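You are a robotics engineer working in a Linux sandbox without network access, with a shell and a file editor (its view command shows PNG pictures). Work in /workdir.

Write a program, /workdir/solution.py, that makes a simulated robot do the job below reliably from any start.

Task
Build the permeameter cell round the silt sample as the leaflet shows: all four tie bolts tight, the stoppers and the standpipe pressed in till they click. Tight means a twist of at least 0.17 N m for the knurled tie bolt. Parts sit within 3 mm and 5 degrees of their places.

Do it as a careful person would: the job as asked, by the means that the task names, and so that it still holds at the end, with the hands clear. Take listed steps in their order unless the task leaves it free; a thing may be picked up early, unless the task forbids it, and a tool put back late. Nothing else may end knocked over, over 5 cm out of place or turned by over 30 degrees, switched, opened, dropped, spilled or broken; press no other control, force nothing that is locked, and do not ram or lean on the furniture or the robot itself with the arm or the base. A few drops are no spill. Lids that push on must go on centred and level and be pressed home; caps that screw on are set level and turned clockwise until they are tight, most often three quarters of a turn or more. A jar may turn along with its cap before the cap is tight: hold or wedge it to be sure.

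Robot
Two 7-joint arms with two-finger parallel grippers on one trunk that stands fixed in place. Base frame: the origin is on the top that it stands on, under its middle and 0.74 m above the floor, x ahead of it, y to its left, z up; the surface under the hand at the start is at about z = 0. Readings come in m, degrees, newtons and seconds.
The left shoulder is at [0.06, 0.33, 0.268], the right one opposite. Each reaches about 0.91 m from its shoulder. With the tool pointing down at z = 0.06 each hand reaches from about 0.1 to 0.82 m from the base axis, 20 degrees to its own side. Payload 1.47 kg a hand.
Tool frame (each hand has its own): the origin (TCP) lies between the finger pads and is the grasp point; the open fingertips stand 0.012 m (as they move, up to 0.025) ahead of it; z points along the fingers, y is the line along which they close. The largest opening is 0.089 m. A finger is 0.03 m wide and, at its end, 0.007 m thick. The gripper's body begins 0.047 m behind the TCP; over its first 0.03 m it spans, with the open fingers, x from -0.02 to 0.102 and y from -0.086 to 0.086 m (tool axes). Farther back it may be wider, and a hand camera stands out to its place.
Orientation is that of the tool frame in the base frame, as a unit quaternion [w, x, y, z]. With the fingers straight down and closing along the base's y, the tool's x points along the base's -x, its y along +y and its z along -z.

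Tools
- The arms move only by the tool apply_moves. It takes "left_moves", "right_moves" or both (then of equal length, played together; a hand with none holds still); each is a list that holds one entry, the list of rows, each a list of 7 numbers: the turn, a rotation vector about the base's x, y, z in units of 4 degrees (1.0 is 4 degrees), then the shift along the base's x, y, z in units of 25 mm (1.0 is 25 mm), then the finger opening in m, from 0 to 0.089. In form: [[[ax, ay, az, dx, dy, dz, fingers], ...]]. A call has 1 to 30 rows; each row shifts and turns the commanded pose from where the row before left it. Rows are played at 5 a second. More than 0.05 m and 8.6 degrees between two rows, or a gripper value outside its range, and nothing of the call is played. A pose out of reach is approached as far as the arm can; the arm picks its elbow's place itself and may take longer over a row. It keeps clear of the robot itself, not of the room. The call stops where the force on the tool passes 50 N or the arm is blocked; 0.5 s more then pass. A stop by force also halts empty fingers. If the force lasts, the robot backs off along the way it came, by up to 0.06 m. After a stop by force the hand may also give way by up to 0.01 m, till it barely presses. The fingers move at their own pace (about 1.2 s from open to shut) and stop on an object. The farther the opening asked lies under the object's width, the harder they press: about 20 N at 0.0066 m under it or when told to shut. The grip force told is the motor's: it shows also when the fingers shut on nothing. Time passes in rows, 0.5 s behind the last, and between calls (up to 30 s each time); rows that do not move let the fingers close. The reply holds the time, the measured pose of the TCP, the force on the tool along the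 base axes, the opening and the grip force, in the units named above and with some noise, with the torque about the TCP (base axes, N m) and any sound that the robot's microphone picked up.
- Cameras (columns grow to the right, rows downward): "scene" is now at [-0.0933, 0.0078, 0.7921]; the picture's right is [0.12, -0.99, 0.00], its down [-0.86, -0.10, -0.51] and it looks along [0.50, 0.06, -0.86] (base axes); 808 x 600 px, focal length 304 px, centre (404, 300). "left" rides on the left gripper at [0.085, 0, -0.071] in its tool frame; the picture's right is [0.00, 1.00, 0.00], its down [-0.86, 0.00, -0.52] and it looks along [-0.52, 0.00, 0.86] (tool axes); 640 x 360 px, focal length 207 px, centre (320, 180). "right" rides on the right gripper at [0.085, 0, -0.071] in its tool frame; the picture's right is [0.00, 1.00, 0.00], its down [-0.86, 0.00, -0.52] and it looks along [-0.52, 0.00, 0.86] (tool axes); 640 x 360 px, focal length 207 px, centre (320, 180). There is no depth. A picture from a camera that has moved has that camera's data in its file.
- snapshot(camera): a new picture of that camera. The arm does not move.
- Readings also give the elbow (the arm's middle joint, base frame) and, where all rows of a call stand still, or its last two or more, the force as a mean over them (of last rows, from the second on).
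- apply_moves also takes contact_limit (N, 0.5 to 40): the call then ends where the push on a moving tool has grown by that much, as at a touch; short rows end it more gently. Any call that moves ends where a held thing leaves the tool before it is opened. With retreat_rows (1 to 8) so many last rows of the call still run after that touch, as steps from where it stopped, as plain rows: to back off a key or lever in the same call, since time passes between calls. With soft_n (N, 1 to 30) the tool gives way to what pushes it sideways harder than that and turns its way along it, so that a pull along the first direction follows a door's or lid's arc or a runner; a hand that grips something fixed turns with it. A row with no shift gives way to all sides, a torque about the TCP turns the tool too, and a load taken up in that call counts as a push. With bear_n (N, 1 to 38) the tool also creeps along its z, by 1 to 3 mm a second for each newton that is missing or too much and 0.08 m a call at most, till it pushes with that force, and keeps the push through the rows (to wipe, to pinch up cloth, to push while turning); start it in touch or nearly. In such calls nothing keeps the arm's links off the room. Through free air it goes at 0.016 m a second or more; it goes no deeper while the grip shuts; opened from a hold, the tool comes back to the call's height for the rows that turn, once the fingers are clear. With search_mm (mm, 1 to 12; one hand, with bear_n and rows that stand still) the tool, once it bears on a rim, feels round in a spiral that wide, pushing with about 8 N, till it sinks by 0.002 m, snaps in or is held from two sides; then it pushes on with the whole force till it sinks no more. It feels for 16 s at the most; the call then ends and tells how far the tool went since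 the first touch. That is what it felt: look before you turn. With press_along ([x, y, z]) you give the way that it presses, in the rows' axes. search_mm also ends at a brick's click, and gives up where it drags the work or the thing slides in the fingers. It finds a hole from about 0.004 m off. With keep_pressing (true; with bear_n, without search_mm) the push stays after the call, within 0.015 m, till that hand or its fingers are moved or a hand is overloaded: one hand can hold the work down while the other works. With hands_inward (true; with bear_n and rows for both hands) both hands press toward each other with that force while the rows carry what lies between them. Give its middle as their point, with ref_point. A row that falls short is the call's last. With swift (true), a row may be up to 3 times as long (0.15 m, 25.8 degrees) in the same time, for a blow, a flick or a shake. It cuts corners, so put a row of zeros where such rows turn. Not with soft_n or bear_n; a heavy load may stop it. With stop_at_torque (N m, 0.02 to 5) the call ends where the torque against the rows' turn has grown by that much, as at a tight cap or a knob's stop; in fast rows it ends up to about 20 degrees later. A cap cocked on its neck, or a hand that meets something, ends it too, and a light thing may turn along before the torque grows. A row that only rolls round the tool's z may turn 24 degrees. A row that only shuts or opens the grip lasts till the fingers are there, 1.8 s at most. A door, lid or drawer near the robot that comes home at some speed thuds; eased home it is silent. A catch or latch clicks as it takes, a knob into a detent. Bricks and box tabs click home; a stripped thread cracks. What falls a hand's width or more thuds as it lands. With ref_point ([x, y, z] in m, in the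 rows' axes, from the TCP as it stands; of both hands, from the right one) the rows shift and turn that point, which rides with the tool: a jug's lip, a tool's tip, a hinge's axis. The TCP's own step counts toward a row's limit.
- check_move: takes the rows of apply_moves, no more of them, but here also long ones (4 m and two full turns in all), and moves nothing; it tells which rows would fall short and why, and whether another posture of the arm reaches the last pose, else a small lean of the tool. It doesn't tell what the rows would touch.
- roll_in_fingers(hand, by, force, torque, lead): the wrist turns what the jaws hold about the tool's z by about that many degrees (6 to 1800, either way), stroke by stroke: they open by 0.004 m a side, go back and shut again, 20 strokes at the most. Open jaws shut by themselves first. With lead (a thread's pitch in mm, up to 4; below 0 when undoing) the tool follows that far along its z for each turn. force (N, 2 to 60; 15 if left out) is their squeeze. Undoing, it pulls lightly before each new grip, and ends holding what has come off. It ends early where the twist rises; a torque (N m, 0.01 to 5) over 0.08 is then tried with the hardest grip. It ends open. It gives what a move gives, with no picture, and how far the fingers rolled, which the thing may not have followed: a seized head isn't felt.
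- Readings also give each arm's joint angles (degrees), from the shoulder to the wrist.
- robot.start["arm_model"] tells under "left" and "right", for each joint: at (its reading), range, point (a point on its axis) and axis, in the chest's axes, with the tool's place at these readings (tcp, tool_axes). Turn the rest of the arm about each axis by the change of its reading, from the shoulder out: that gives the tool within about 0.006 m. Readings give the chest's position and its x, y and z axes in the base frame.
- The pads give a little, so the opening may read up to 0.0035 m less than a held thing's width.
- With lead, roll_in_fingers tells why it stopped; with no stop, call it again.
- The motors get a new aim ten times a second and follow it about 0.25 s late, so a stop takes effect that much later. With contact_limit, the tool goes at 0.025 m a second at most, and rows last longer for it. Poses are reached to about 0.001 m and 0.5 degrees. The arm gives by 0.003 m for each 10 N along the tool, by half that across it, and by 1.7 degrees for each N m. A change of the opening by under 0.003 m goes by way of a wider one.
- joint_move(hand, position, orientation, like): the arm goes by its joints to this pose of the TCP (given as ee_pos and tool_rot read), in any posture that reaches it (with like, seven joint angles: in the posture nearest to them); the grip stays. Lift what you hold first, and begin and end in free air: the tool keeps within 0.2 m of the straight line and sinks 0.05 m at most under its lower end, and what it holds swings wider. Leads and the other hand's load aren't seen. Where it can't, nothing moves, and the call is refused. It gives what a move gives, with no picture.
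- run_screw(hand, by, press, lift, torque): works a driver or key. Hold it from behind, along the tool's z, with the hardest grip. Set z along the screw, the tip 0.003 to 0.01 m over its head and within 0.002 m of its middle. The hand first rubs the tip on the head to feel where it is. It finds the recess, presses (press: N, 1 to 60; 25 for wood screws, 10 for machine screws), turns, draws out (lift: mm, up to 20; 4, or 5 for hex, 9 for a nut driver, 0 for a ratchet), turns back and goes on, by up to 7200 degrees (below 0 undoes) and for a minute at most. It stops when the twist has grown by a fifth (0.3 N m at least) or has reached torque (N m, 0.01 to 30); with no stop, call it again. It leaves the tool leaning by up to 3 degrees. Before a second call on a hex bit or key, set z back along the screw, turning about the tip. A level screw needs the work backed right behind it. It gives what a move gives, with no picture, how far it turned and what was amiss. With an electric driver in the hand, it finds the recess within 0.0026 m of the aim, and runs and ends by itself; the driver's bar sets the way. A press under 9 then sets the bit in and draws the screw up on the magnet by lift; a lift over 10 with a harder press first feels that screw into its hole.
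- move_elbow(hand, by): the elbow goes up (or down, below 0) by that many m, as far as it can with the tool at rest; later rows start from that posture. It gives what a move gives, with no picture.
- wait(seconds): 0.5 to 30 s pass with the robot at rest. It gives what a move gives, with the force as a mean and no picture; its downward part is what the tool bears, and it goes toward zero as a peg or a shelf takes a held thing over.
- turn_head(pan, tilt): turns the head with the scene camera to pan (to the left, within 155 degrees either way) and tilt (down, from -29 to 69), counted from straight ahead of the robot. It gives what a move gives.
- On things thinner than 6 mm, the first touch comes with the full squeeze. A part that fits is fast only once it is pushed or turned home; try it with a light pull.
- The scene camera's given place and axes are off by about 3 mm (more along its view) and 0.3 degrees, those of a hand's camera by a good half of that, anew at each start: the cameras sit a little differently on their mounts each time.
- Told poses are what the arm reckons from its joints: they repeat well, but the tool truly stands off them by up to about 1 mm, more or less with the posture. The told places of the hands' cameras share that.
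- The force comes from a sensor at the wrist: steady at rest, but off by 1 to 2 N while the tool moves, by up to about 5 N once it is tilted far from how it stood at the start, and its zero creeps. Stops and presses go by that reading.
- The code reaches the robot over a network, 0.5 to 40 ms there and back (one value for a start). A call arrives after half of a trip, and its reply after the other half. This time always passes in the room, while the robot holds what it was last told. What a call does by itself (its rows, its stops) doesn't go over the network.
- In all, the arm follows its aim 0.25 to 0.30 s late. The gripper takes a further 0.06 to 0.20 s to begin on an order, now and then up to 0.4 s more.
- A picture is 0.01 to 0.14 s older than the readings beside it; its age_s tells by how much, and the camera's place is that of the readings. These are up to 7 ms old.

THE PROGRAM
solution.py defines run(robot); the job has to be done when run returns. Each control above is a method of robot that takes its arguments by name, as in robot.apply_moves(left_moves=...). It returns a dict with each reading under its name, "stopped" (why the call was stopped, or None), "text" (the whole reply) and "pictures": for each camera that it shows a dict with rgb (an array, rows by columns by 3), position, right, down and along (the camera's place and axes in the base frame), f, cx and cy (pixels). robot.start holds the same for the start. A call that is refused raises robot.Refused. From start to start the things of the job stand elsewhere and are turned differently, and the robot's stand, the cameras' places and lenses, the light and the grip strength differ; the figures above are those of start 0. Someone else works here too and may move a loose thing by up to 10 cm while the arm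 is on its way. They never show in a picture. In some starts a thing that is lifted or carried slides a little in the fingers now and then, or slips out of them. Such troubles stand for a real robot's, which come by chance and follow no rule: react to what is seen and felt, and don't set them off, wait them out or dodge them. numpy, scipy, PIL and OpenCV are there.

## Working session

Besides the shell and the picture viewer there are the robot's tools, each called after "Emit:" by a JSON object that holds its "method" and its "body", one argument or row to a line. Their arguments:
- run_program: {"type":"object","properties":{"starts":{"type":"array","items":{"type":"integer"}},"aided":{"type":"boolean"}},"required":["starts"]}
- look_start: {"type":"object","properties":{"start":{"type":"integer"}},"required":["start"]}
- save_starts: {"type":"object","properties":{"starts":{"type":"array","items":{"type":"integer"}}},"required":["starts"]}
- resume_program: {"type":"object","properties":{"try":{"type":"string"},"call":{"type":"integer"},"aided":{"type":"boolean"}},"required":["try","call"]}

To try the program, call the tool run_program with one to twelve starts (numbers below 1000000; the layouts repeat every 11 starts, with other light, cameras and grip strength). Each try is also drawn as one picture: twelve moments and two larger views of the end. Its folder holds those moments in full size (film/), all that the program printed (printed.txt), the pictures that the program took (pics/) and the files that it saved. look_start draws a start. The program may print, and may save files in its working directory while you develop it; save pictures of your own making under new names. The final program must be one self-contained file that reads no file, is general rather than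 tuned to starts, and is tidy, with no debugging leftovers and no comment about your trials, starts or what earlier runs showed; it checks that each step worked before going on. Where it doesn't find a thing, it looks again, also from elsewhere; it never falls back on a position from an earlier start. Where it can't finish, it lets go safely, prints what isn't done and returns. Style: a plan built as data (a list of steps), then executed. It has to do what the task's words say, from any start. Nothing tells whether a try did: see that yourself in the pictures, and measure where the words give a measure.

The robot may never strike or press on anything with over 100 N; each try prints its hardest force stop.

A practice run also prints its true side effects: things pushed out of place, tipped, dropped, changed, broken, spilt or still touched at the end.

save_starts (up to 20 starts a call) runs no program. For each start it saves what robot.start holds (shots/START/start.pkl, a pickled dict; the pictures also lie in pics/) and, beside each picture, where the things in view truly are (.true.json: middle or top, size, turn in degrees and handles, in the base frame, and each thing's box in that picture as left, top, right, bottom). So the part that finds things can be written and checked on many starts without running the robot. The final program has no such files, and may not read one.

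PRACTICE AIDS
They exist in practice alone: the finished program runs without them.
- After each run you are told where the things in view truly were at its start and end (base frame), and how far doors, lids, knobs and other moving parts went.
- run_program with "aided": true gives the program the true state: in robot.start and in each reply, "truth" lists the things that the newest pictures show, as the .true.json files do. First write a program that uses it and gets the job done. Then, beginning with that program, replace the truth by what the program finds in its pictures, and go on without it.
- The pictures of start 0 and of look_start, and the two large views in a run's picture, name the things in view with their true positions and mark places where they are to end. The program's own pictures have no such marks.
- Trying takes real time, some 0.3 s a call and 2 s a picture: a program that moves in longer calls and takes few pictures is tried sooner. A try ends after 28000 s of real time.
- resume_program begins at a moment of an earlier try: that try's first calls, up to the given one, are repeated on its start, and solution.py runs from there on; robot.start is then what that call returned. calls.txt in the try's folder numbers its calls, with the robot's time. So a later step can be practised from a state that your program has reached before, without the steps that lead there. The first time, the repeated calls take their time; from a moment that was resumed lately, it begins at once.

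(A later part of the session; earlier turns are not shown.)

```bash
cd /workdir/dev; wc -l *.py; cat build.sh; cat p1_vision.py
```

```text
    31 devtail.py
     8 ed.py
    43 geo.py
    36 lib0.py
    36 lib1.py
    18 m2.py
    10 m3.py
    27 m4.py
    97 meas.py
   551 p1_old.py
   576 p1_vision.py
   134 p2_arm.py
   742 p3_job.py
   526 p3_old.py
    38 t_bundle.py
    25 t_dims.py
    18 t_find.py
    30 t_inv.py
    17 t_load.py
    10 t_post.py
    19 t_slip.py
    14 t_tmp.py
    13 t_tmp2.py
    12 t_tray.py
    56 x1.py
    23 x2.py
    63 x3.py
    52 x4.py
    13 x5.py
    72 x6.py
    21 x7.py
    40 x8.py
     7 xrun.py
  3378 total
cd /workdir/dev; cat p1_vision.py p2_arm.py p3_job.py devtail.py ${1:-xrun.py} > ../solution.py; python3 -c "exec(open('../solution.py').read())"; date
"""Builds the permeameter cell as its leaflet shows.

Lengths are in mm and angles in degrees; a pose is a 4 x 4 matrix in the robot's base frame.
A part's frame has its origin under the part's middle, z up.  A hand's frame is its tool
frame turned over, so that z points up the fingers and an upright part lies square in it.
"""
from collections import Counter
from dataclasses import dataclass
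from functools import lru_cache
from itertools import chain, combinations, cycle, islice
from typing import Callable

import cv2
import numpy as np
from scipy.ndimage import gaussian_filter1d, maximum_filter1d
from scipy.optimize import least_squares
from scipy.spatial.transform import Rotation


class Trouble(Exception):
    """Something did not go as it should."""


# ---------------------------------------------------------------- poses

def pose_at(x=0.0, y=0.0, z=0.0, yaw=0.0, lean_x=0.0, lean_y=0.0):
    pose = np.eye(4)
    turn = Rotation.from_rotvec([lean_x, lean_y, 0], degrees=True) * Rotation.from_euler("z", yaw, degrees=True)
    pose[:3, :3], pose[:3, 3] = turn.as_matrix(), (x, y, z)
    return pose


def numbers_of(pose, near_yaw=0.0):
    """The six arguments of pose_at for a pose, with the yaw nearest to near_yaw."""
    axis = np.cross([0, 0, 1], pose[:3, 2])
    lean = axis / max(np.linalg.norm(axis), 1e-12) * tilt_of(pose)
    flat = Rotation.from_rotvec(-lean, degrees=True).as_matrix() @ pose[:3, :3]
    yaw = np.degrees(np.arctan2(flat[1, 0], flat[0, 0]))
    return np.array([*pose[:3, 3], near_yaw + wrap(yaw - near_yaw), *lean[:2]])


def tilt_of(pose):
    return np.degrees(np.arccos(np.clip(pose[2, 2], -1, 1)))


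def yaw_of(pose):
    return numbers_of(pose)[3]


def wrap(angle, period=360.0):
    return (angle + period / 2) % period - period / 2


def apply(pose, points):
    return np.asarray(points, float) @ pose[:3, :3].T + pose[:3, 3]


def apart(a, b):
    """Level distance between two poses."""
    return float(np.linalg.norm(a[:2, 3] - b[:2, 3]))


def facing(pose, other):
    """The pose of a plate, or the same turned end for end, whichever is more like the other."""
    return pose @ pose_at(yaw=180) if pose[:3, 0] @ other[:3, 0] < 0 else pose


inverse = np.linalg.inv


# ---------------------------------------------------------------- shapes

# What grows across an outline toward the part's inside, as weights of red, green and blue.
WARM, LIGHT, DARK = (1, 0, -1), (0.6, 0.6, 0.6), (-0.6, -0.6, -0.6)
TEAL, RED, ANY = (-0.7, 1.4, -0.7), (1, -1, 0), (0, 0, 0)


def against(cue):
    return tuple(-c for c in cue)


def arc(centre, radius, cue, middle=0.0, half=180.0):
    """Outline samples, a row each: point, direction (the inside is on its left) and cue."""
    count = int(np.clip(np.radians(2 * half) * radius / 2.5, 6, 48))
    a = np.radians(middle + half * ((np.arange(count) + 0.5) / count * 2 - 1))
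    out = np.stack([np.cos(a), np.sin(a), 0 * a], 1)
    return np.hstack([centre + radius * out, np.cross([0, 0, 1], out), np.tile(cue, (count, 1))])


def line(a, b, cue, spacing=4.0):
    a, b = np.array(a, float), np.array(b, float)
    length = np.linalg.norm(b - a)
    count = max(2, int(length / spacing))
    points = a + ((np.arange(count) + 0.5) / count)[:, None] * (b - a)
    return np.hstack([points, np.tile([*(b - a) / length, *cue], (count, 1))])


def bearing(eye, x=0.0, y=0.0):
    return np.degrees(np.arctan2(eye[1] - y, eye[0] - x))


def flanks(eye, radius, low, high, cue, x=0.0, y=0.0):
    """The two straight sides of an upright cylinder as the eye sees them."""
    reach = np.hypot(eye[0] - x, eye[1] - y)
    if reach < 1.5 * radius:
        return []
    half, sides = np.degrees(np.arccos(radius / reach)), []
    for sign, heights in ((1, (low, high)), (-1, (high, low))):
        a = np.radians(bearing(eye, x, y) + sign * half)
        sides.append(line(*[(x + radius * np.cos(a), y + radius * np.sin(a), z) for z in heights], cue))
    return sides


def drum(eye, radius, low, high, cue, x=0.0, y=0.0):
    """The whole outline of an upright cylinder."""
    near, reach = bearing(eye, x, y), np.hypot(eye[0] - x, eye[1] - y)
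    half = np.degrees(np.arccos(min(1.0, radius / max(reach, 1e-6))))
    edges = [arc((x, y, high), radius, cue, near + 180, 175 - half)]
    if half > 15:
        edges.append(arc((x, y, low), radius, cue, near, half - 5))
    return edges + flanks(eye, radius, low, high, cue, x, y)


def bore(eye, radius, low, high, cue, x=0.0, y=0.0):
    """The opening that shows through a hole, if any does."""
    near = bearing(eye, x, y)
    overlap = np.hypot(eye[0] - x, eye[1] - y) * (high - low) / (eye[2] - low) / (2 * radius)
    if overlap > 0.9:
        return []
    half = np.degrees(np.arccos(overlap)) - 8
    return [arc((x, y, high), radius, against(cue), near, half),
            arc((x, y, low), radius, against(cue), near + 180, half)]


def slab(eye, half_x, half_y, low, high, cue):
    """The outline of a plate: the lower edge of a side that faces the eye, else the upper one."""
    corners = np.array([(half_x, -half_y), (half_x, half_y), (-half_x, half_y), (-half_x, -half_y)])
    edges = []
    for a, b in zip(corners, np.roll(corners, -1, 0)):
        z = low if np.dot(eye[:2] - (a + b) / 2, a + b) > 0 else high
        edges.append(line((*a, z), (*b, z), cue))
    return edges


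def spots(z, *radii):
    """Points on a level face, for a test of its colour."""
    a = np.radians(np.arange(0, 360, 30))
    return np.vstack([np.stack([r * np.cos(a), r * np.sin(a), z + 0 * a], 1) for r in radii])


@dataclass(frozen=True, eq=False)
class Solid:
    """An upright cylinder (half_y is None) or a box, in the frame of a pose."""
    pose: np.ndarray
    low: float
    high: float
    half_x: float
    half_y: float = None

    @property
    def top(self):
        return self.pose[2, 3] + self.high

    def gap(self, points):
        """How far points lie outside; below zero inside."""
        p = apply(inverse(self.pose), points)
        if self.half_y is None:
            sides = [np.hypot(p[..., 0], p[..., 1]) - self.half_x]
        else:
            sides = [abs(p[..., 0]) - self.half_x, abs(p[..., 1]) - self.half_y]
        out = np.stack(sides + [np.maximum(self.low - p[..., 2], p[..., 2] - self.high)])
        return np.linalg.norm(np.maximum(out, 0), axis=0) + np.minimum(out.max(0), 0)

    def underside(self):
        """Points that cover its lower face."""
        spans = [np.linspace(-half, half, 2 + int(half / 6)) for half in (self.half_x, self.half_y or self.half_x)]
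        return apply(self.pose, [(x, y, self.low) for x in spans[0] for y in spans[1]])

    def moved(self, pose):
        return Solid(pose @ self.pose, self.low, self.high, self.half_x, self.half_y)


def solid(low, high, half_x, half_y=None, x=0.0, y=0.0):
    return Solid(pose_at(x, y), low, high, half_x, half_y)


# ---------------------------------------------------------------- the kit

CORNERS = [(46, 34), (-46, -34), (-46, 34), (46, -34)]      # crosswise, as bolts are tightened
PORT_PITCH = 24
TRAY_FLOOR = 4


@dataclass(frozen=True, eq=False)
class Part:
    name: str
    outline: Callable       # eye in the part's frame -> outline samples
    solids: tuple
    colour: str = None      # the class of colour that its face shows ...
    face: np.ndarray = None  # ... at these points
    stored_at: float = TRAY_FLOOR  # height of its origin in the tray
    width: float = 0.0      # between the fingers
    tips: float = 0.0       # height of the fingertips over its origin in a grip
    squeeze: float = 7.0    # how far under the width the fingers are told to shut
    room: float = 12.0      # how far over the width they open round it
    aside: float = 0.0      # how far off its axis the part is taken
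    feeler: float = 4.0     # the opening at which the fingertips meet its top

    @property
    def height(self):
        return max(s.high for s in self.solids)

    @property
    def radius(self):
        return max(np.hypot(s.half_x, s.half_y or 0) for s in self.solids)

    def samples(self, eye):
        return np.vstack(self.outline(eye))

    def body(self, pose):
        return [s.moved(pose) for s in self.solids]


def base_outline(eye):
    return [edge for x, y in CORNERS for edge in drum(eye, 8.7, 20.5, 32.7, WARM, x, y)]


def ring_outline(eye):
    return [arc((0, 0, 55.7), 27, ANY)] + bore(eye, 22.8, 52, 55.7, against(WARM))


def head_outline(eye):
    holes = [edge for x, y in CORNERS for edge in bore(eye, 5.6, 4.3, 14.4, TEAL, x, y)]
    return slab(eye, 57.4, 45.5, 4.3, 14.4, TEAL) + holes + [arc((k * PORT_PITCH, 0, 35.7), 7.1, WARM) for k in (-1, 0, 1)]


BASE = Part("base", base_outline, (solid(0, 20, 75, 58), solid(0, 18, 98, 8),
                                   *[solid(20, 33, 9, x=x, y=y) for x, y in CORNERS]), stored_at=0)
STONE = Part("porous stone", lambda eye: drum(eye, 22, 0.4, 12.3, WARM), (solid(0, 13, 22),),
             "stone", spots(13, 8, 17), width=44, tips=2.5, squeeze=5, feeler=30)
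GASKET = Part("rubber gasket", lambda eye: drum(eye, 29.1, 0.4, 4.6, DARK) + bore(eye, 22.8, 0.4, 4.6, DARK),
              (solid(0, 5, 29),), "black", spots(5, 26), stored_at=12, width=11.7, tips=-3.5, squeeze=5,
              room=7, aside=23.1, feeler=49)
RING = Part("sample ring", ring_outline, (solid(0, 56, 27),), "silt", spots(52, 6, 14), width=53.9, tips=26,
            feeler=46)
SPRING = Part("cell spring", lambda eye: drum(eye, 16.7, 0.5, 33.3, LIGHT), (solid(0, 34, 17),),
              width=34.1, tips=8, squeeze=4, feeler=25)
COLLAR = Part("cell collar", lambda eye: drum(eye, 29.1, 0, 43.6, LIGHT) + bore(eye, 23, 0, 43.6, LIGHT),
              (solid(0, 44, 29),), width=58, tips=16, feeler=48)
HEAD = Part("head plate", head_outline, (solid(4, 14.5, 58, 46), solid(14, 27, 31, 11), solid(27, 36, 31, 7)),
            width=22, tips=17.5)
BUSH = Part("bolt bush", lambda eye: drum(eye, 9.5, 6, 13, LIGHT) + [arc((0, 0, 12.3), 3.2, DARK)],
            (solid(0, 13, 9.5),), "white", spots(13, 7), stored_at=6, width=18.7, tips=6.7, squeeze=5)
BOLT = Part("tie bolt", lambda eye: drum(eye, 12.3, 135.5, 147.8, DARK),
            (solid(135, 148, 12.5), solid(127, 135, 7), solid(0, 127, 2.5)),
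            "black", spots(148, 4, 9), width=24.9, tips=133)
STOPPER = Part("stopper", lambda eye: drum(eye, 6.6, 9.3, 25, RED), (solid(0, 25, 6.5),),
               "red", spots(25, 3.5), stored_at=8, width=14.1, tips=11, room=8)
PIPE = Part("standpipe", lambda eye: drum(eye, 7.1, 9.2, 23.6, WARM) + flanks(eye, 6, 30, 100, ANY),
            (solid(0, 148, 7),), "warm", spots(17, 3), stored_at=8, width=12, tips=100)


# ---------------------------------------------------------------- pictures

class View:
    """A picture, white-balanced, with its camera; mount corrects the camera's told place."""

    def __init__(self, picture, mount=np.zeros(6), blocks=()):
        self.picture, self.blocks = picture, list(blocks)
        self.focal, self.centre = picture["f"], np.array([picture["cx"], picture["cy"]])
        self.set_mount(mount)
        rgb = np.asarray(picture["rgb"], np.float32)
        some = rgb[::4, ::4].reshape(-1, 3)
        grey = some[(np.ptp(some, axis=1) < 0.22 * some.max(1)) & (some.max(1) < 250) & (some.min(1) > 90)]
        cast = np.median(grey / grey.mean(1, keepdims=True), axis=0) if len(grey) > 50 else np.ones(3)
        self.image = rgb / cast.astype(np.float32)
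        self.white = float(np.percentile(some.mean(1), 92))

    def set_mount(self, mount):
        told = np.array([self.picture[k] for k in ("right", "down", "along")], float)
        self.eye = 1000 * np.asarray(self.picture["position"], float) + mount[:3] @ told
        self.axes = Rotation.from_rotvec(mount[3:], degrees=True).as_matrix().T @ told

    def project(self, points):
        p = (points - self.eye) @ self.axes.T
        return p[..., :2] / np.maximum(p[..., 2:], 1.0) * self.focal + self.centre

    def on_level(self, pixels, z):
        """The points at height z that the pixels show; nan where they look upward."""
        flat = (np.asarray(pixels, float) - self.centre) / self.focal
        rays = np.concatenate([flat, np.ones_like(flat[..., :1])], -1) @ self.axes
        return self.eye + rays * (z - self.eye[2]) / np.where(rays[..., 2:] < -0.05, rays[..., 2:], np.nan)

    def read(self, pixels, image=None):
        image = self.image if image is None else image
        flat = pixels.reshape(-1, 2).astype(np.float32) - 0.5
        padded = np.pad(flat, ((0, -len(flat) % 1024), (0, 0))).reshape(-1, 1024, 2)
        values = cv2.remap(image, padded, None, cv2.INTER_LINEAR, borderMode=cv2.BORDER_REPLICATE)
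        return values.reshape(-1, *image.shape[2:])[:len(flat)].reshape(*pixels.shape[:-1], *image.shape[2:])

    def in_frame(self, pixels):
        return ((pixels > 3) & (pixels < np.array(self.image.shape[1::-1]) - 3)).all(-1)

    def sees(self, points, blocks=()):
        """Which points are in the picture and behind neither the fingers nor the given solids."""
        seen = self.in_frame(self.project(points))
        rays = self.eye - points
        rays /= np.linalg.norm(rays, axis=1, keepdims=True)
        way = points[:, None] + np.arange(2.0, np.linalg.norm(self.eye - points, axis=1).max() - 30, 3.0)[:, None] * rays[:, None]
        for block in [*self.blocks, *blocks]:
            seen &= block.gap(way).min(1, initial=np.inf) > 0.3
        return seen

    @lru_cache(64)
    def mask(self, colour):
        """The pixels of a class of colour."""
        r, g, b = np.moveaxis(cv2.GaussianBlur(self.image, (0, 0), 1.5 if colour == "stone" else 0.6), 2, 0) + 2
        light, warmth = (r + g + b) / 3 / self.white, (r - b) / (r + b)
        tests = {
            "brass": lambda: (warmth > 0.2) & (g > 0.6 * r) & (g - b > 0.8 * (r - g)),
            "warm": lambda: (warmth > 0.04) & (g > 0.6 * r),
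            "stone": lambda: (warmth > 0.025) & (warmth < 0.22) & (light > 0.4),
            "silt": lambda: (warmth > 0.14) & (g > 0.55 * r) & (g - b < 1.4 * (r - g)) & (light < 0.75),
            "black": lambda: (light < 0.42) & (abs(warmth) < 0.17) & (abs(r - g) < 0.2 * g),
            "white": lambda: (light > 0.6) & (abs(warmth) < 0.12),
            "red": lambda: (r > 1.6 * g) & (r > 1.5 * b),
            "teal": lambda: (g > 1.45 * r) & (g > 0.85 * b),
            "blue": lambda: (warmth < -0.17) & (b > 1.2 * g),
        }
        return tests[colour]().astype(np.float32)

    @lru_cache(64)
    def trays(self):
        """The pixels within the outlines of the blue trays."""
        filled = np.zeros(self.image.shape[:2], np.float32)
        for contour in cv2.findContours(self.mask("blue").astype(np.uint8), cv2.RETR_EXTERNAL, cv2.CHAIN_APPROX_SIMPLE)[0]:
            if cv2.contourArea(contour) > 1500:
                cv2.fillConvexPoly(filled, cv2.convexHull(contour), 1.0)
        return filled

    def shows_colour(self, part, pose, blocks=()):
        """The share of the part's face that has its colour."""
        if part.colour is None:
            return 1.0
        points = apply(pose, part.face)
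        points = points[self.sees(points, blocks)]
        return float(self.read(self.project(points), self.mask(part.colour)).mean()) if len(points) else 0.5

    def normals(self, points, directions):
        """The pixels of outline points, and the outline's outward normals there."""
        pixels = self.project(points)
        along = self.project(points + 0.1 * directions) - pixels
        along /= np.maximum(np.linalg.norm(along, axis=-1, keepdims=True), 1e-9)
        return pixels, np.stack([-along[..., 1], along[..., 0]], -1)

    def edges(self, pixels, normals, cues, window):
        """For each outline point: how far out along its normal an edge lies, and how strong it is."""
        steps = np.arange(-window - 2, window + 2.01, 0.25)
        sideways = normals[:, None, None, ::-1] * [1, -1] * np.array([-1.0, 0, 1])[:, None]
        strips = self.read(pixels[:, None, None] + steps[:, None, None] * normals[:, None, None] + sideways)
        slope = -4 * gaussian_filter1d(strips.mean(2), 2.0, axis=1, order=1)[:, 8:-8]
        slope, steps = contrast(slope, cues[:, None]), steps[8:-8]
        best = np.clip(np.argmax(slope * np.exp(-0.5 * (steps / window) ** 2), 1), 1, len(steps) - 2)
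        before, peak, after = (slope[np.arange(len(best)), best + k] for k in (-1, 0, 1))
        nudge = np.clip(0.5 * (before - after) / np.minimum(before - 2 * peak + after, -1e-6), -1, 1)
        return steps[best] + 0.25 * nudge, peak

    def agreement(self, points, directions, cues, blur=0.8):
        """How well outline points (..., n, 3) lie on edges of their kind, from -1 to 1 for each."""
        pixels, normals = self.normals(points, directions)
        soft = cv2.GaussianBlur(self.image, (0, 0), blur)
        step = contrast(self.read(pixels - blur * normals, soft) - self.read(pixels + blur * normals, soft), cues)
        return step / (abs(step) + 8) * self.in_frame(pixels)


def contrast(change, cues):
    return np.where(cues.any(-1), (change * cues).sum(-1), np.linalg.norm(change, axis=-1))


# ---------------------------------------------------------------- finding and fitting

ON_LEVEL = (20, 20, 0.15, 0, 0, 0)      # spreads, as the arguments of pose_at: a round part that stands
TURNING = (20, 20, 0.15, 20, 0, 0)      # a plate that lies flat
IN_HAND = (2, 0.5, 2, 0, 0, 2)          # a part between the fingers


@dataclass
class Fit:
    pose: np.ndarray
    match: float            # the share of the visible outline that lies on an edge
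    seen: float             # the share of the outline that is visible


def match_outline(view, part, pose, window, blocks=()):
    """The part's visible outline points, with the edge pixel, normal and weight found for each."""
    samples = part.samples(apply(inverse(pose), view.eye))
    seen = view.sees(apply(pose, samples[:, :3]), blocks)
    samples = samples[seen]
    if len(samples) < 6:
        return None
    pixels, normals = view.normals(apply(pose, samples[:, :3]), samples[:, 3:6] @ pose[:3, :3].T)
    offset, strength = view.edges(pixels, normals, samples[:, 6:], window)
    weight = np.clip((strength - 1.5) / 4, 0, 1)
    return samples[:, :3], pixels + offset[:, None] * normals, normals, weight, seen.mean()


def misses(view, pose, matches):
    points, pixels, normals = matches[:3]
    return ((view.project(apply(pose, points)) - pixels) * normals).sum(1)


def fit(views, part, guess, spread, blocks=(), windows=(3.0, 2.0, 1.5), pivot=0.0):
    """Moves a guessed pose till the part's outline lies on the pictures' edges.

    spread is how far each of the six numbers may be off, in the guess's frame and about a
    point that lies pivot up the part's axis.
    """
    spread = np.array(spread, float)
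    free, change = np.flatnonzero(spread), np.zeros(6)

    def posed(numbers):
        return guess @ pose_at(z=pivot) @ pose_at(*numbers) @ pose_at(z=-pivot)

    def missed(numbers):
        return np.concatenate([misses(view, posed(numbers), m) for view, m in matches])

    for window in windows:
        matches = [(view, m) for view in views if (m := match_outline(view, part, posed(change), window, blocks))]
        if not matches:
            return Fit(guess, 0.0, 0.0)
        miss, strength = missed(change), np.concatenate([m[3] for _, m in matches])
        slopes = np.stack([missed(change + 0.1 * np.eye(6)[k]) - miss for k in free], 1) / 0.1
        step, prior = np.zeros(len(free)), (0.8 / spread[free]) ** 2
        for scale in np.geomspace(window, 0.4, 6):
            weight = strength / (1 + ((miss + slopes @ step) / scale) ** 2)
            step = -np.linalg.solve(slopes.T @ (weight[:, None] * slopes) + np.diag(prior),
                                    slopes.T @ (weight * miss) + prior * change[free])
        change[free] += step
    match = np.mean(strength * (abs(miss + slopes @ step) < 0.9))
    return Fit(posed(change), float(match), sum(m[4] for _, m in matches) / len(views))


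def slide_of(view, part, pose):
    """How far below a pose a held part shows."""
    fits = [fit([view], part, pose @ pose_at(z=-down), (0.25, 0.25, 1.5, 0, 0, 0), windows=(2.0, 1.5)) for down in (0, 3, 6, 9)]
    best = max(fits, key=lambda f: f.match + 0.13 * (f is fits[0]))
    return -(inverse(pose) @ best.pose)[2, 3]


def find_round(view, part, places, most=6):
    """Which of some places a round part may stand at, as fits, best first."""
    places = places[view.in_frame(view.project(places + [0, 0, part.height / 2]))]
    share = np.ones(len(places))
    if part.colour and len(places):
        mask = view.mask(part.colour)
        places = places[view.read(view.project(places[:, None] + part.face[::4]), mask).mean(1) > 0.45]
        if len(places):
            share = view.read(view.project(places[:, None] + part.face), mask).mean(1)
    if not len(places):
        return []
    score, to_eye = np.zeros(len(places)), view.eye - places
    distance = np.hypot(to_eye[:, 0], to_eye[:, 1])
    band = (distance // 25).astype(int)
    for k in np.unique(band):
        these = band == k
        samples = part.samples((25 * k + 12.5, 0, to_eye[0, 2]))[::2]
        ahead = to_eye[these] * [1, 1, 0] / np.maximum(distance[these, None], 1e-6)
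        axes = np.stack([ahead, np.cross([0, 0, 1], ahead), np.tile([0, 0, 1.0], (len(ahead), 1))], 1)
        score[these] = view.agreement(places[these, None] + samples[:, :3] @ axes, samples[:, 3:6] @ axes,
                                      samples[:, 6:]).mean(1) * share[these]
    fits = []
    while len(fits) < most and score.max() > 0.12:
        place = places[np.argmax(score)]
        score[np.linalg.norm(places - place, axis=1) < 1.2 * part.radius] = 0
        fits.append(fit([view], part, pose_at(*place), ON_LEVEL, windows=(2.0, 1.5)))
    return sorted(fits, key=lambda f: -f.match)


def blobs(view, colour, z, least_area):
    """The outlines, on the level z, of the patches of a colour that are at least so large."""
    contours, _ = cv2.findContours(view.mask(colour).astype(np.uint8), cv2.RETR_EXTERNAL, cv2.CHAIN_APPROX_NONE)
    outlines = [view.on_level(c[:, 0] + 0.5, z)[:, :2].astype(np.float32) for c in contours]
    return [o for o in outlines if np.isfinite(o).all() and cv2.contourArea(o) >= least_area]


def find_base(view, blocks=()):
    """The base, told by its four brass sockets; None if it does not show."""
    centres = [o.mean(0) for o in blobs(view, "brass", 27, 60) if cv2.contourArea(o) < 900]
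    guesses = []
    for a, b in combinations(centres, 2):
        if abs(np.linalg.norm(b - a) - 2 * np.hypot(*CORNERS[0])) < 8:
            for x, y in CORNERS[1:3]:
                guess = pose_at(*(a + b) / 2, 0, bearing(b - a) - bearing((x, y)))
                sockets = apply(guess, [(*c, 0) for c in CORNERS])[:, None, :2]
                if (np.linalg.norm(sockets - np.array(centres), axis=2).min(1) < 8).sum() >= 3:
                    guesses.append(guess)
    best = max((fit([view], BASE, g, TURNING, blocks, (4.0, 2.5, 1.5)) for g in guesses), key=lambda f: f.match, default=None)
    return best if best and best.match > 0.5 else None


def find_head(view, z):
    """The head plate, told by its colour, as fits, best first."""
    fits = []
    for outline in blobs(view, "teal", z + 16, 5000):
        centre, sides, turn = cv2.minAreaRect(outline)
        if max(sides) < 170:
            guess = pose_at(*centre, z, turn + (90 if sides[0] < sides[1] else 0))
            fits.append(fit([view], HEAD, guess, TURNING, windows=(8.0, 5.0, 3.0, 2.0, 1.5)))
    return sorted(fits, key=lambda f: -f.match)


def calibrate(views):
    """The camera's mount and the base's pose that agree best with views of the base from several sides."""
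    fits = [find_base(view) for view in views]
    if not all(fits):
        raise Trouble("the base does not show in every view")
    first = fits[0].pose
    poses = [fit([v], BASE, facing(f.pose, first), (20, 20, 5, 20, 0, 0)).pose for v, f in zip(views, fits)]
    matches = [match_outline(v, BASE, pose, 1.5) for v, pose in zip(views, poses)]
    spread = np.array([2, 2, 4, 0.2, 0.2, 0.2])

    def residuals(x):
        for view in views:
            view.set_mount(x[:6])
        pose = pose_at(x[6], x[7], 0, x[8])
        return np.concatenate([misses(v, pose, m) * m[3] for v, m in zip(views, matches)] + [2.0 * x[:6] / spread])

    best = least_squares(residuals, np.r_[np.zeros(6), first[:2, 3], yaw_of(first)], loss="soft_l1", f_scale=0.5).x
    base = pose_at(best[6], best[7], 0, best[8])
    if np.median(abs(residuals(best))) > 0.5 or any(apart(fit([v], BASE, base, TURNING).pose, base) > 1 for v in views):
        raise Trouble("the views of the base do not agree")
    return best[:6], base


def evidence(views, part, pose, blocks):
    """How well the views bear out a part at a pose, from 0 to 1, and its pose by their mean."""
    scores, weights, places = [], [], []
    for view in views:
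        found = fit([view], part, pose, (2, 2, 0.15, 2 * (part is HEAD), 0, 0), blocks, (2.0, 1.5))
        if found.seen > 0.3:
            scores.append(found.match * (apart(found.pose, pose) < 5) * view.shows_colour(part, found.pose, blocks))
            weights.append(found.seen / np.linalg.norm(view.eye - pose[:3, 3]) ** 2)
            places.append(found.pose[:2, 3])
    if not np.any(scores):
        return 0.0, pose
    mean = np.average(places, axis=0, weights=np.multiply(weights, scores))
    return np.average(scores, weights=weights) * min(1.0, 0.5 + 0.25 * len(scores)), pose_at(*mean, pose[2, 3], yaw_of(pose))


def search(views, part, heights, around, reach, known, in_tray=False):
    """Where, within reach of a point and clear of the known solids, the views show a part.

    Returns pairs of score and pose, best first.
    """
    span = np.arange(-reach, reach, 1.5)
    places = np.stack(np.meshgrid(around[0] + span, around[1] + span, [TRAY_FLOOR]), -1).reshape(-1, 3)
    if in_tray:
        for view in views:
            pixels = view.project(places)
            places = places[(view.read(pixels, view.trays()) > 0.5) | ~view.in_frame(pixels)]
    guesses = []
    for z in heights:
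        free = places * [1, 1, 0]
        for other in known:
            if other.top > z + 2:
                free = free[other.gap(free + [0, 0, other.top]) > part.radius / 2]
        for view in views:
            for found in find_head(view, z) if part is HEAD else find_round(view, part, free + [0, 0, z]):
                pose = pose_at(*found.pose[:2, 3], z, yaw_of(found.pose))
                if found.match > 0.3 and all(np.linalg.norm(pose - g) > 1.5 for g in guesses):
                    guesses.append(pose)
    found = []
    for score, pose in sorted((evidence(views, part, g, known) for g in guesses), key=lambda e: -e[0]):
        if all(apart(pose, other) > 1.5 * part.radius for _, other in found):
            found.append((score, pose))
    return found
```

```bash
cd /workdir/dev; cat p2_arm.py; cat devtail.py; cat xrun.py; cat x8.py
```

```text
# ---------------------------------------------------------------- the arms

WIDE_OPEN = 89.0
CAMERA_AT, CAMERA_ALONG = np.array([-85.0, 0, 71]), np.array([0.518, 0, -0.855])     # in the hand's frame


def tips_ahead(opening):
    """How far the fingertips stand ahead of the TCP."""
    return np.sqrt(55 ** 2 - (opening / 2 - 9) ** 2) - 30


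def hand_shell(opening):
    """Points on the undersides and flanks of the fingers, the gripper and its camera."""
    tip, pad = -tips_ahead(opening), opening / 2
    knuckle = 52 + 0.39 * opening
    levels = [(tip, 15, pad, pad + 7), (tip + 10, 15, pad, pad + 13), (tip + 38, 15, pad, pad + 20),
              (tip + 54, 18, pad, pad + 35), (55, 20, 0, knuckle), (47, 24, 0, 52), (100, 32, 0, 52)]
    points = [(x, sign * y, z) for z, half, inner, outer in levels for sign in (1, -1)
              for x in np.linspace(-half, half, 7) for y in np.linspace(inner, outer, 2 + int((outer - inner) / 8))]
    return np.array(points + [(x, y, 60) for x in range(-110, -20, 10) for y in (-18, -6, 6, 18)])


def fingers(opening):
    """The fingers as solids that hide things from the hand's camera."""
    tip = -tips_ahead(opening)
    return [solid(tip + low, 60, 16, thick / 2 + 0.6, y=sign * (opening + thick) / 2)
            for sign in (1, -1) for low, thick in ((-1, 7), (9, 14), (40, 36))] + [solid(45, 80, 26, 55)]


def shifted(numbers, x=0.0, y=0.0, z=0.0):
    return numbers + [x, y, z, 0, 0, 0]


class Arm:
    """One arm: its commanded pose as six numbers, its latest readings and its camera."""

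    def __init__(self, robot, side):
        self.robot, self.side, self.reply = robot, side, robot.start
        self.mount, self.opening, self.clicked = np.zeros(6), WIDE_OPEN, False
        yaw = yaw_of(self.pose)
        self.mid_wrist = yaw - self.wrist_angle
        self.home_yaw = self.mid_wrist + wrap(180 - self.mid_wrist)     # camera on the far side
        self.aim = numbers_of(self.pose, yaw)

    def reading(self, name):
        return np.array(self.reply[f"{self.side}_{name}"], float)

    @property
    def pose(self):
        pose = pose_at(*1000 * self.reading("ee_pos"))
        pose[:3, :3] = Rotation.from_quat(np.roll(self.reading("tool_rot"), -1)).as_matrix() * [-1, 1, -1]
        return pose

    @property
    def width(self):
        return 1000 * float(self.reading("gripper_width"))

    @property
    def wrist_angle(self):
        """The last joint's angle, counted like the hand's yaw."""
        return self.reading("joint angles")[-1] * self.robot.start["arm_model"][self.side]["axis"][-1][2]

    def rows_to(self, goal, pace=40.0):
        change = goal - self.aim
        lean = np.hypot(*change[4:])
        only_rolls = np.hypot(*change[:2]) + lean < 1e-6 and abs(change[2]) < 2
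        turns = abs(change[3]) / 23.5 if only_rolls else (abs(change[3]) + lean) / 8
        count = int(np.ceil(max(1, np.linalg.norm(change[:3]) / pace, turns)))
        way = [pose_at(*(self.aim + change * k / count)) for k in range(count + 1)]
        self.aim = np.array(goal, float)
        return [[*Rotation.from_matrix(b[:3, :3] @ a[:3, :3].T).as_rotvec(degrees=True) / 4,
                 *(b[:3, 3] - a[:3, 3]) / 25, self.opening / 1000] for a, b in zip(way, way[1:])]

    def rows_at_rest(self, count=1, opening=None):
        self.opening = self.opening if opening is None else float(np.clip(opening, 0, WIDE_OPEN))
        return count * [[0, 0, 0, 0, 0, 0, self.opening / 1000]]

    def play(self, rows, **options):
        """Plays rows; returns why they were stopped, if they were."""
        rows = np.array(rows, float).tolist()
        for first in range(0, len(rows), 30):
            self.reply = self.robot.apply_moves(**{f"{self.side}_moves": [rows[first:first + 30]]}, **options)
            self.clicked |= any(sound in str(self.reply.get("heard")) for sound in ("snap", "click"))
            if self.reply["stopped"]:
                break
        return self.reply["stopped"]

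    def take_stock(self, trust=1.0):
        """Brings the commanded pose up to date with the measured one; returns how far they differed."""
        off = numbers_of(self.pose, self.mid_wrist + self.wrist_angle) - self.aim
        self.aim += off * np.where(abs(off) > 1.2, 1.0, np.array([1, 1, 1, 1, 0.3, 0.3]) * trust)
        self.mid_wrist = self.aim[3] - self.wrist_angle
        return np.linalg.norm(off[:3])

    def move(self, *goals, pace=40.0, still=0, opening=None):
        """Goes through free air by way of the goals; a new opening is taken on after the first."""
        rows = self.rows_to(goals[0], pace) + self.rows_at_rest(len(goals) > 1, opening)
        for goal in goals[1:-1]:
            rows += self.rows_to(goal, pace)
        if len(goals) > 1:
            rows += self.rows_at_rest(len(goals) > 2) + self.rows_to(goals[-1], pace)
        stopped = self.play(rows + self.rows_at_rest(still))
        if self.take_stock(1.0 if stopped else 0.4) > 12 or stopped:
            raise Trouble(f"the {self.side} hand did not arrive ({stopped or 'out of reach'})")

    def align(self, goal, point):
        """Goes to the goal, and corrects till a point of the hand's frame stands where the goal puts it."""
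        wanted = apply(pose_at(*goal), point)
        self.move(goal)
        for _ in range(2):
            miss = (wanted - apply(self.pose, point))[:2]
            if np.linalg.norm(miss) > 0.55:
                self.move(shifted(self.aim, *0.65 * miss))      # short moves overshoot

    def feel(self, down, limit):
        """Goes down so far, or till something pushes back; returns whether something did."""
        stopped = self.play(self.rows_to(shifted(self.aim, z=-down), 5.0), contact_limit=limit)
        if stopped:
            self.take_stock()
        return bool(stopped)

    def bear(self, force, **options):
        """Pushes along the fingers with a force."""
        self.play(self.rows_at_rest(4), bear_n=force, **options)
        self.take_stock()

    def set_opening(self, opening):
        self.play(self.rows_at_rest(1, opening))

    def view(self):
        picture = self.robot.snapshot(camera=self.side)["pictures"][self.side]
        return View(picture, self.mount, [f.moved(self.pose) for f in fingers(self.width)])


# ================= development only =================
import pickle as _pickle, time as _time, re as _re
np.set_printoptions(precision=2, suppress=True, linewidth=200)
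class Spy:
    def __init__(s, robot, first=0):
        s._r = robot; s.start = robot.start; s.Refused = robot.Refused; s.log = []; s.n = first; s.f = open('trace.txt', 'w'); s.states = {}
    def note(s, *a):
        print(*a, file=s.f); s.f.flush()
    def __getattr__(s, name):
        if name.startswith('_'): raise AttributeError(name)
        fn = getattr(s._r, name)
        def call(**kw):
            r = fn(**kw); s.n += 1
            s.log.append((s.n, name, kw, r))
            h = kw.get('hand') or ('left' if 'left_moves' in kw else 'right')
            if name == 'snapshot': s.note(s.n, 'snap', kw['camera'], 'pic', sum(1 for l in s.log if l[1] == 'snapshot'))
            else:
                q = r[h + '_tool_rot']; P = pose_at(*1000 * np.array(r[h + '_ee_pos'])); P[:3, :3] = Rotation.from_quat(np.roll(q, -1)).as_matrix() * [-1, 1, -1]
                extra = [l[:70] for l in r['text'].split('\n') if not _re.match(r'(left_|right_|time_s|chest|head pan|left joints|right joints)', l) and l.strip()]
                s.note(s.n, 't%.0f' % r['time_s'], h[0], name[:5], len(kw[h + '_moves'][0]) if h + '_moves' in kw else '', {k: v for k, v in kw.items() if not k.endswith('moves') and k != 'hand'} or '',
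                       np.round(numbers_of(P, 180), 1).tolist(), 'F', r[h + '_force'], 'Tz', r[h + '_wrist_torque'][2], 'w %.1f' % (1000 * r[h + '_gripper_width']), 'g', r[h + '_gripper_force'], '| '.join(extra)[:400])
            return r
        return call
    def dump(s):
        _pickle.dump({'start': s.start, 'log': s.log, 'states': s.states}, open('log.pkl', 'wb'))

_SPY=[None]
def note(*a):
    if _SPY[0]: _SPY[0].note('   #', *a)

_run=run
def run(robot):
    import copy
    spy=_SPY[0]=Spy(robot)
    try: _run(spy)
    finally: spy.dump()

def run(robot):
    spy=_SPY[0]=Spy(robot); job=Job(spy)
    rng=np.random.default_rng(int(abs(robot.start['left_joint angles'][0]*1000+np.asarray(robot.start['pictures']['scene']['rgb']).sum()))%2**31)
    try:
        job.prepare(None); job.survey()
        arm=job.use('left'); b=job.bench.base[:3,3]
        def J(tag): note('J',tag,arm.reply['time_s'],arm.reading('joint angles'),1000*arm.reading('elbow'),numbers_of(arm.pose,arm.aim[3])-arm.aim)
        job.travel(arm,np.array([b[0],b[1]-50,200,arm.home_yaw,0,0]),floor=160); J('there')
        half=rng.choice([90,110,130,150]); note('half',half)
        for k in range(2):
            for s in (1,-1): arm.move(np.array([*arm.aim[:3],arm.mid_wrist+s*half,0,0])); J('stroke')
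        arm.move(np.array([*arm.aim[:3],arm.mid_wrist,0,0])); J('mid')
        arm.reply=spy.move_elbow(hand='left',by=0.2); J('elbow up'); note(arm.reply['text'][-200:].replace('\n','|'))
        arm.take_stock(); arm.move(shifted(arm.aim,z=5)); J('after')
        parts=[STONE,GASKET,RING,STONE,SPRING,COLLAR]; names={STONE:'stone',GASKET:'gasket',RING:'ring',SPRING:'spring',COLLAR:'collar'}
        for part in parts:
            try:
                job.todo=[]; job.fetch(part); arm=job.load.arm; load=job.load
                floor=rng.choice([18,18,70,100]); goal=np.array([b[0],b[1],100-load.pose[2,3],arm.aim[3],0,0])
                pts=np.vstack([hand_shell(arm.opening),*[s.underside() for s in part.body(load.pose)]])
                rows=[r for g in job.bench.way(arm.aim,goal,pts,floor) for r in arm.rows_to(g)]
                k=rng.integers(2,len(rows)-2)
                for r in rows[k:]: r[6]=(part.width+12)/1000
                arm.opening=part.width+12; arm.play(rows); arm.take_stock(); job.load=None
                arm.play(arm.rows_at_rest(5)); mid=(arm.aim[:2]+load.thing.pose[:2,3])/2
                note('DROPPED',part.name,floor,k,len(rows),mid)
                arm.move(shifted(arm.aim,z=60),shifted(arm.aim,z=61),opening=89)
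                job.look_round(mid); T=[t for t in spy.log[-1][3]['truth']+spy.log[-3][3]['truth']+spy.log[-5][3]['truth'] if names[part] in t['name']]
                T=[t for t in T if all(np.linalg.norm(1000*np.array(t['centre'][:2])-o.pose[:2,3])>8 for o in job.bench.lying(part)+[d for d in job.bench.loose if getattr(d,'was',None) is part])]
                if not T: note('LOST'); continue
                t=T[0]; c=1000*np.array(t['centre']); note('TRUE',t); print(part.name,floor,c.round(),t['tilt'])
                if c[0]>330 and c[2]>0:
                    arm=job.use('right')
                    for turn in (-75,0,75): job.look_at(arm,c,190,arm.home_yaw+turn)
                note('LOOKED')
                d=Thing(Part('junk',None,(solid(0,1000*t['foot_top_z'][1],30),)),pose_at(*c[:2])); d.was=part; job.bench.loose.append(d)
            except (Trouble,robot.Refused) as e:
                print(part.name,e); job.recover(); job.load=None
    finally: spy.dump()
```

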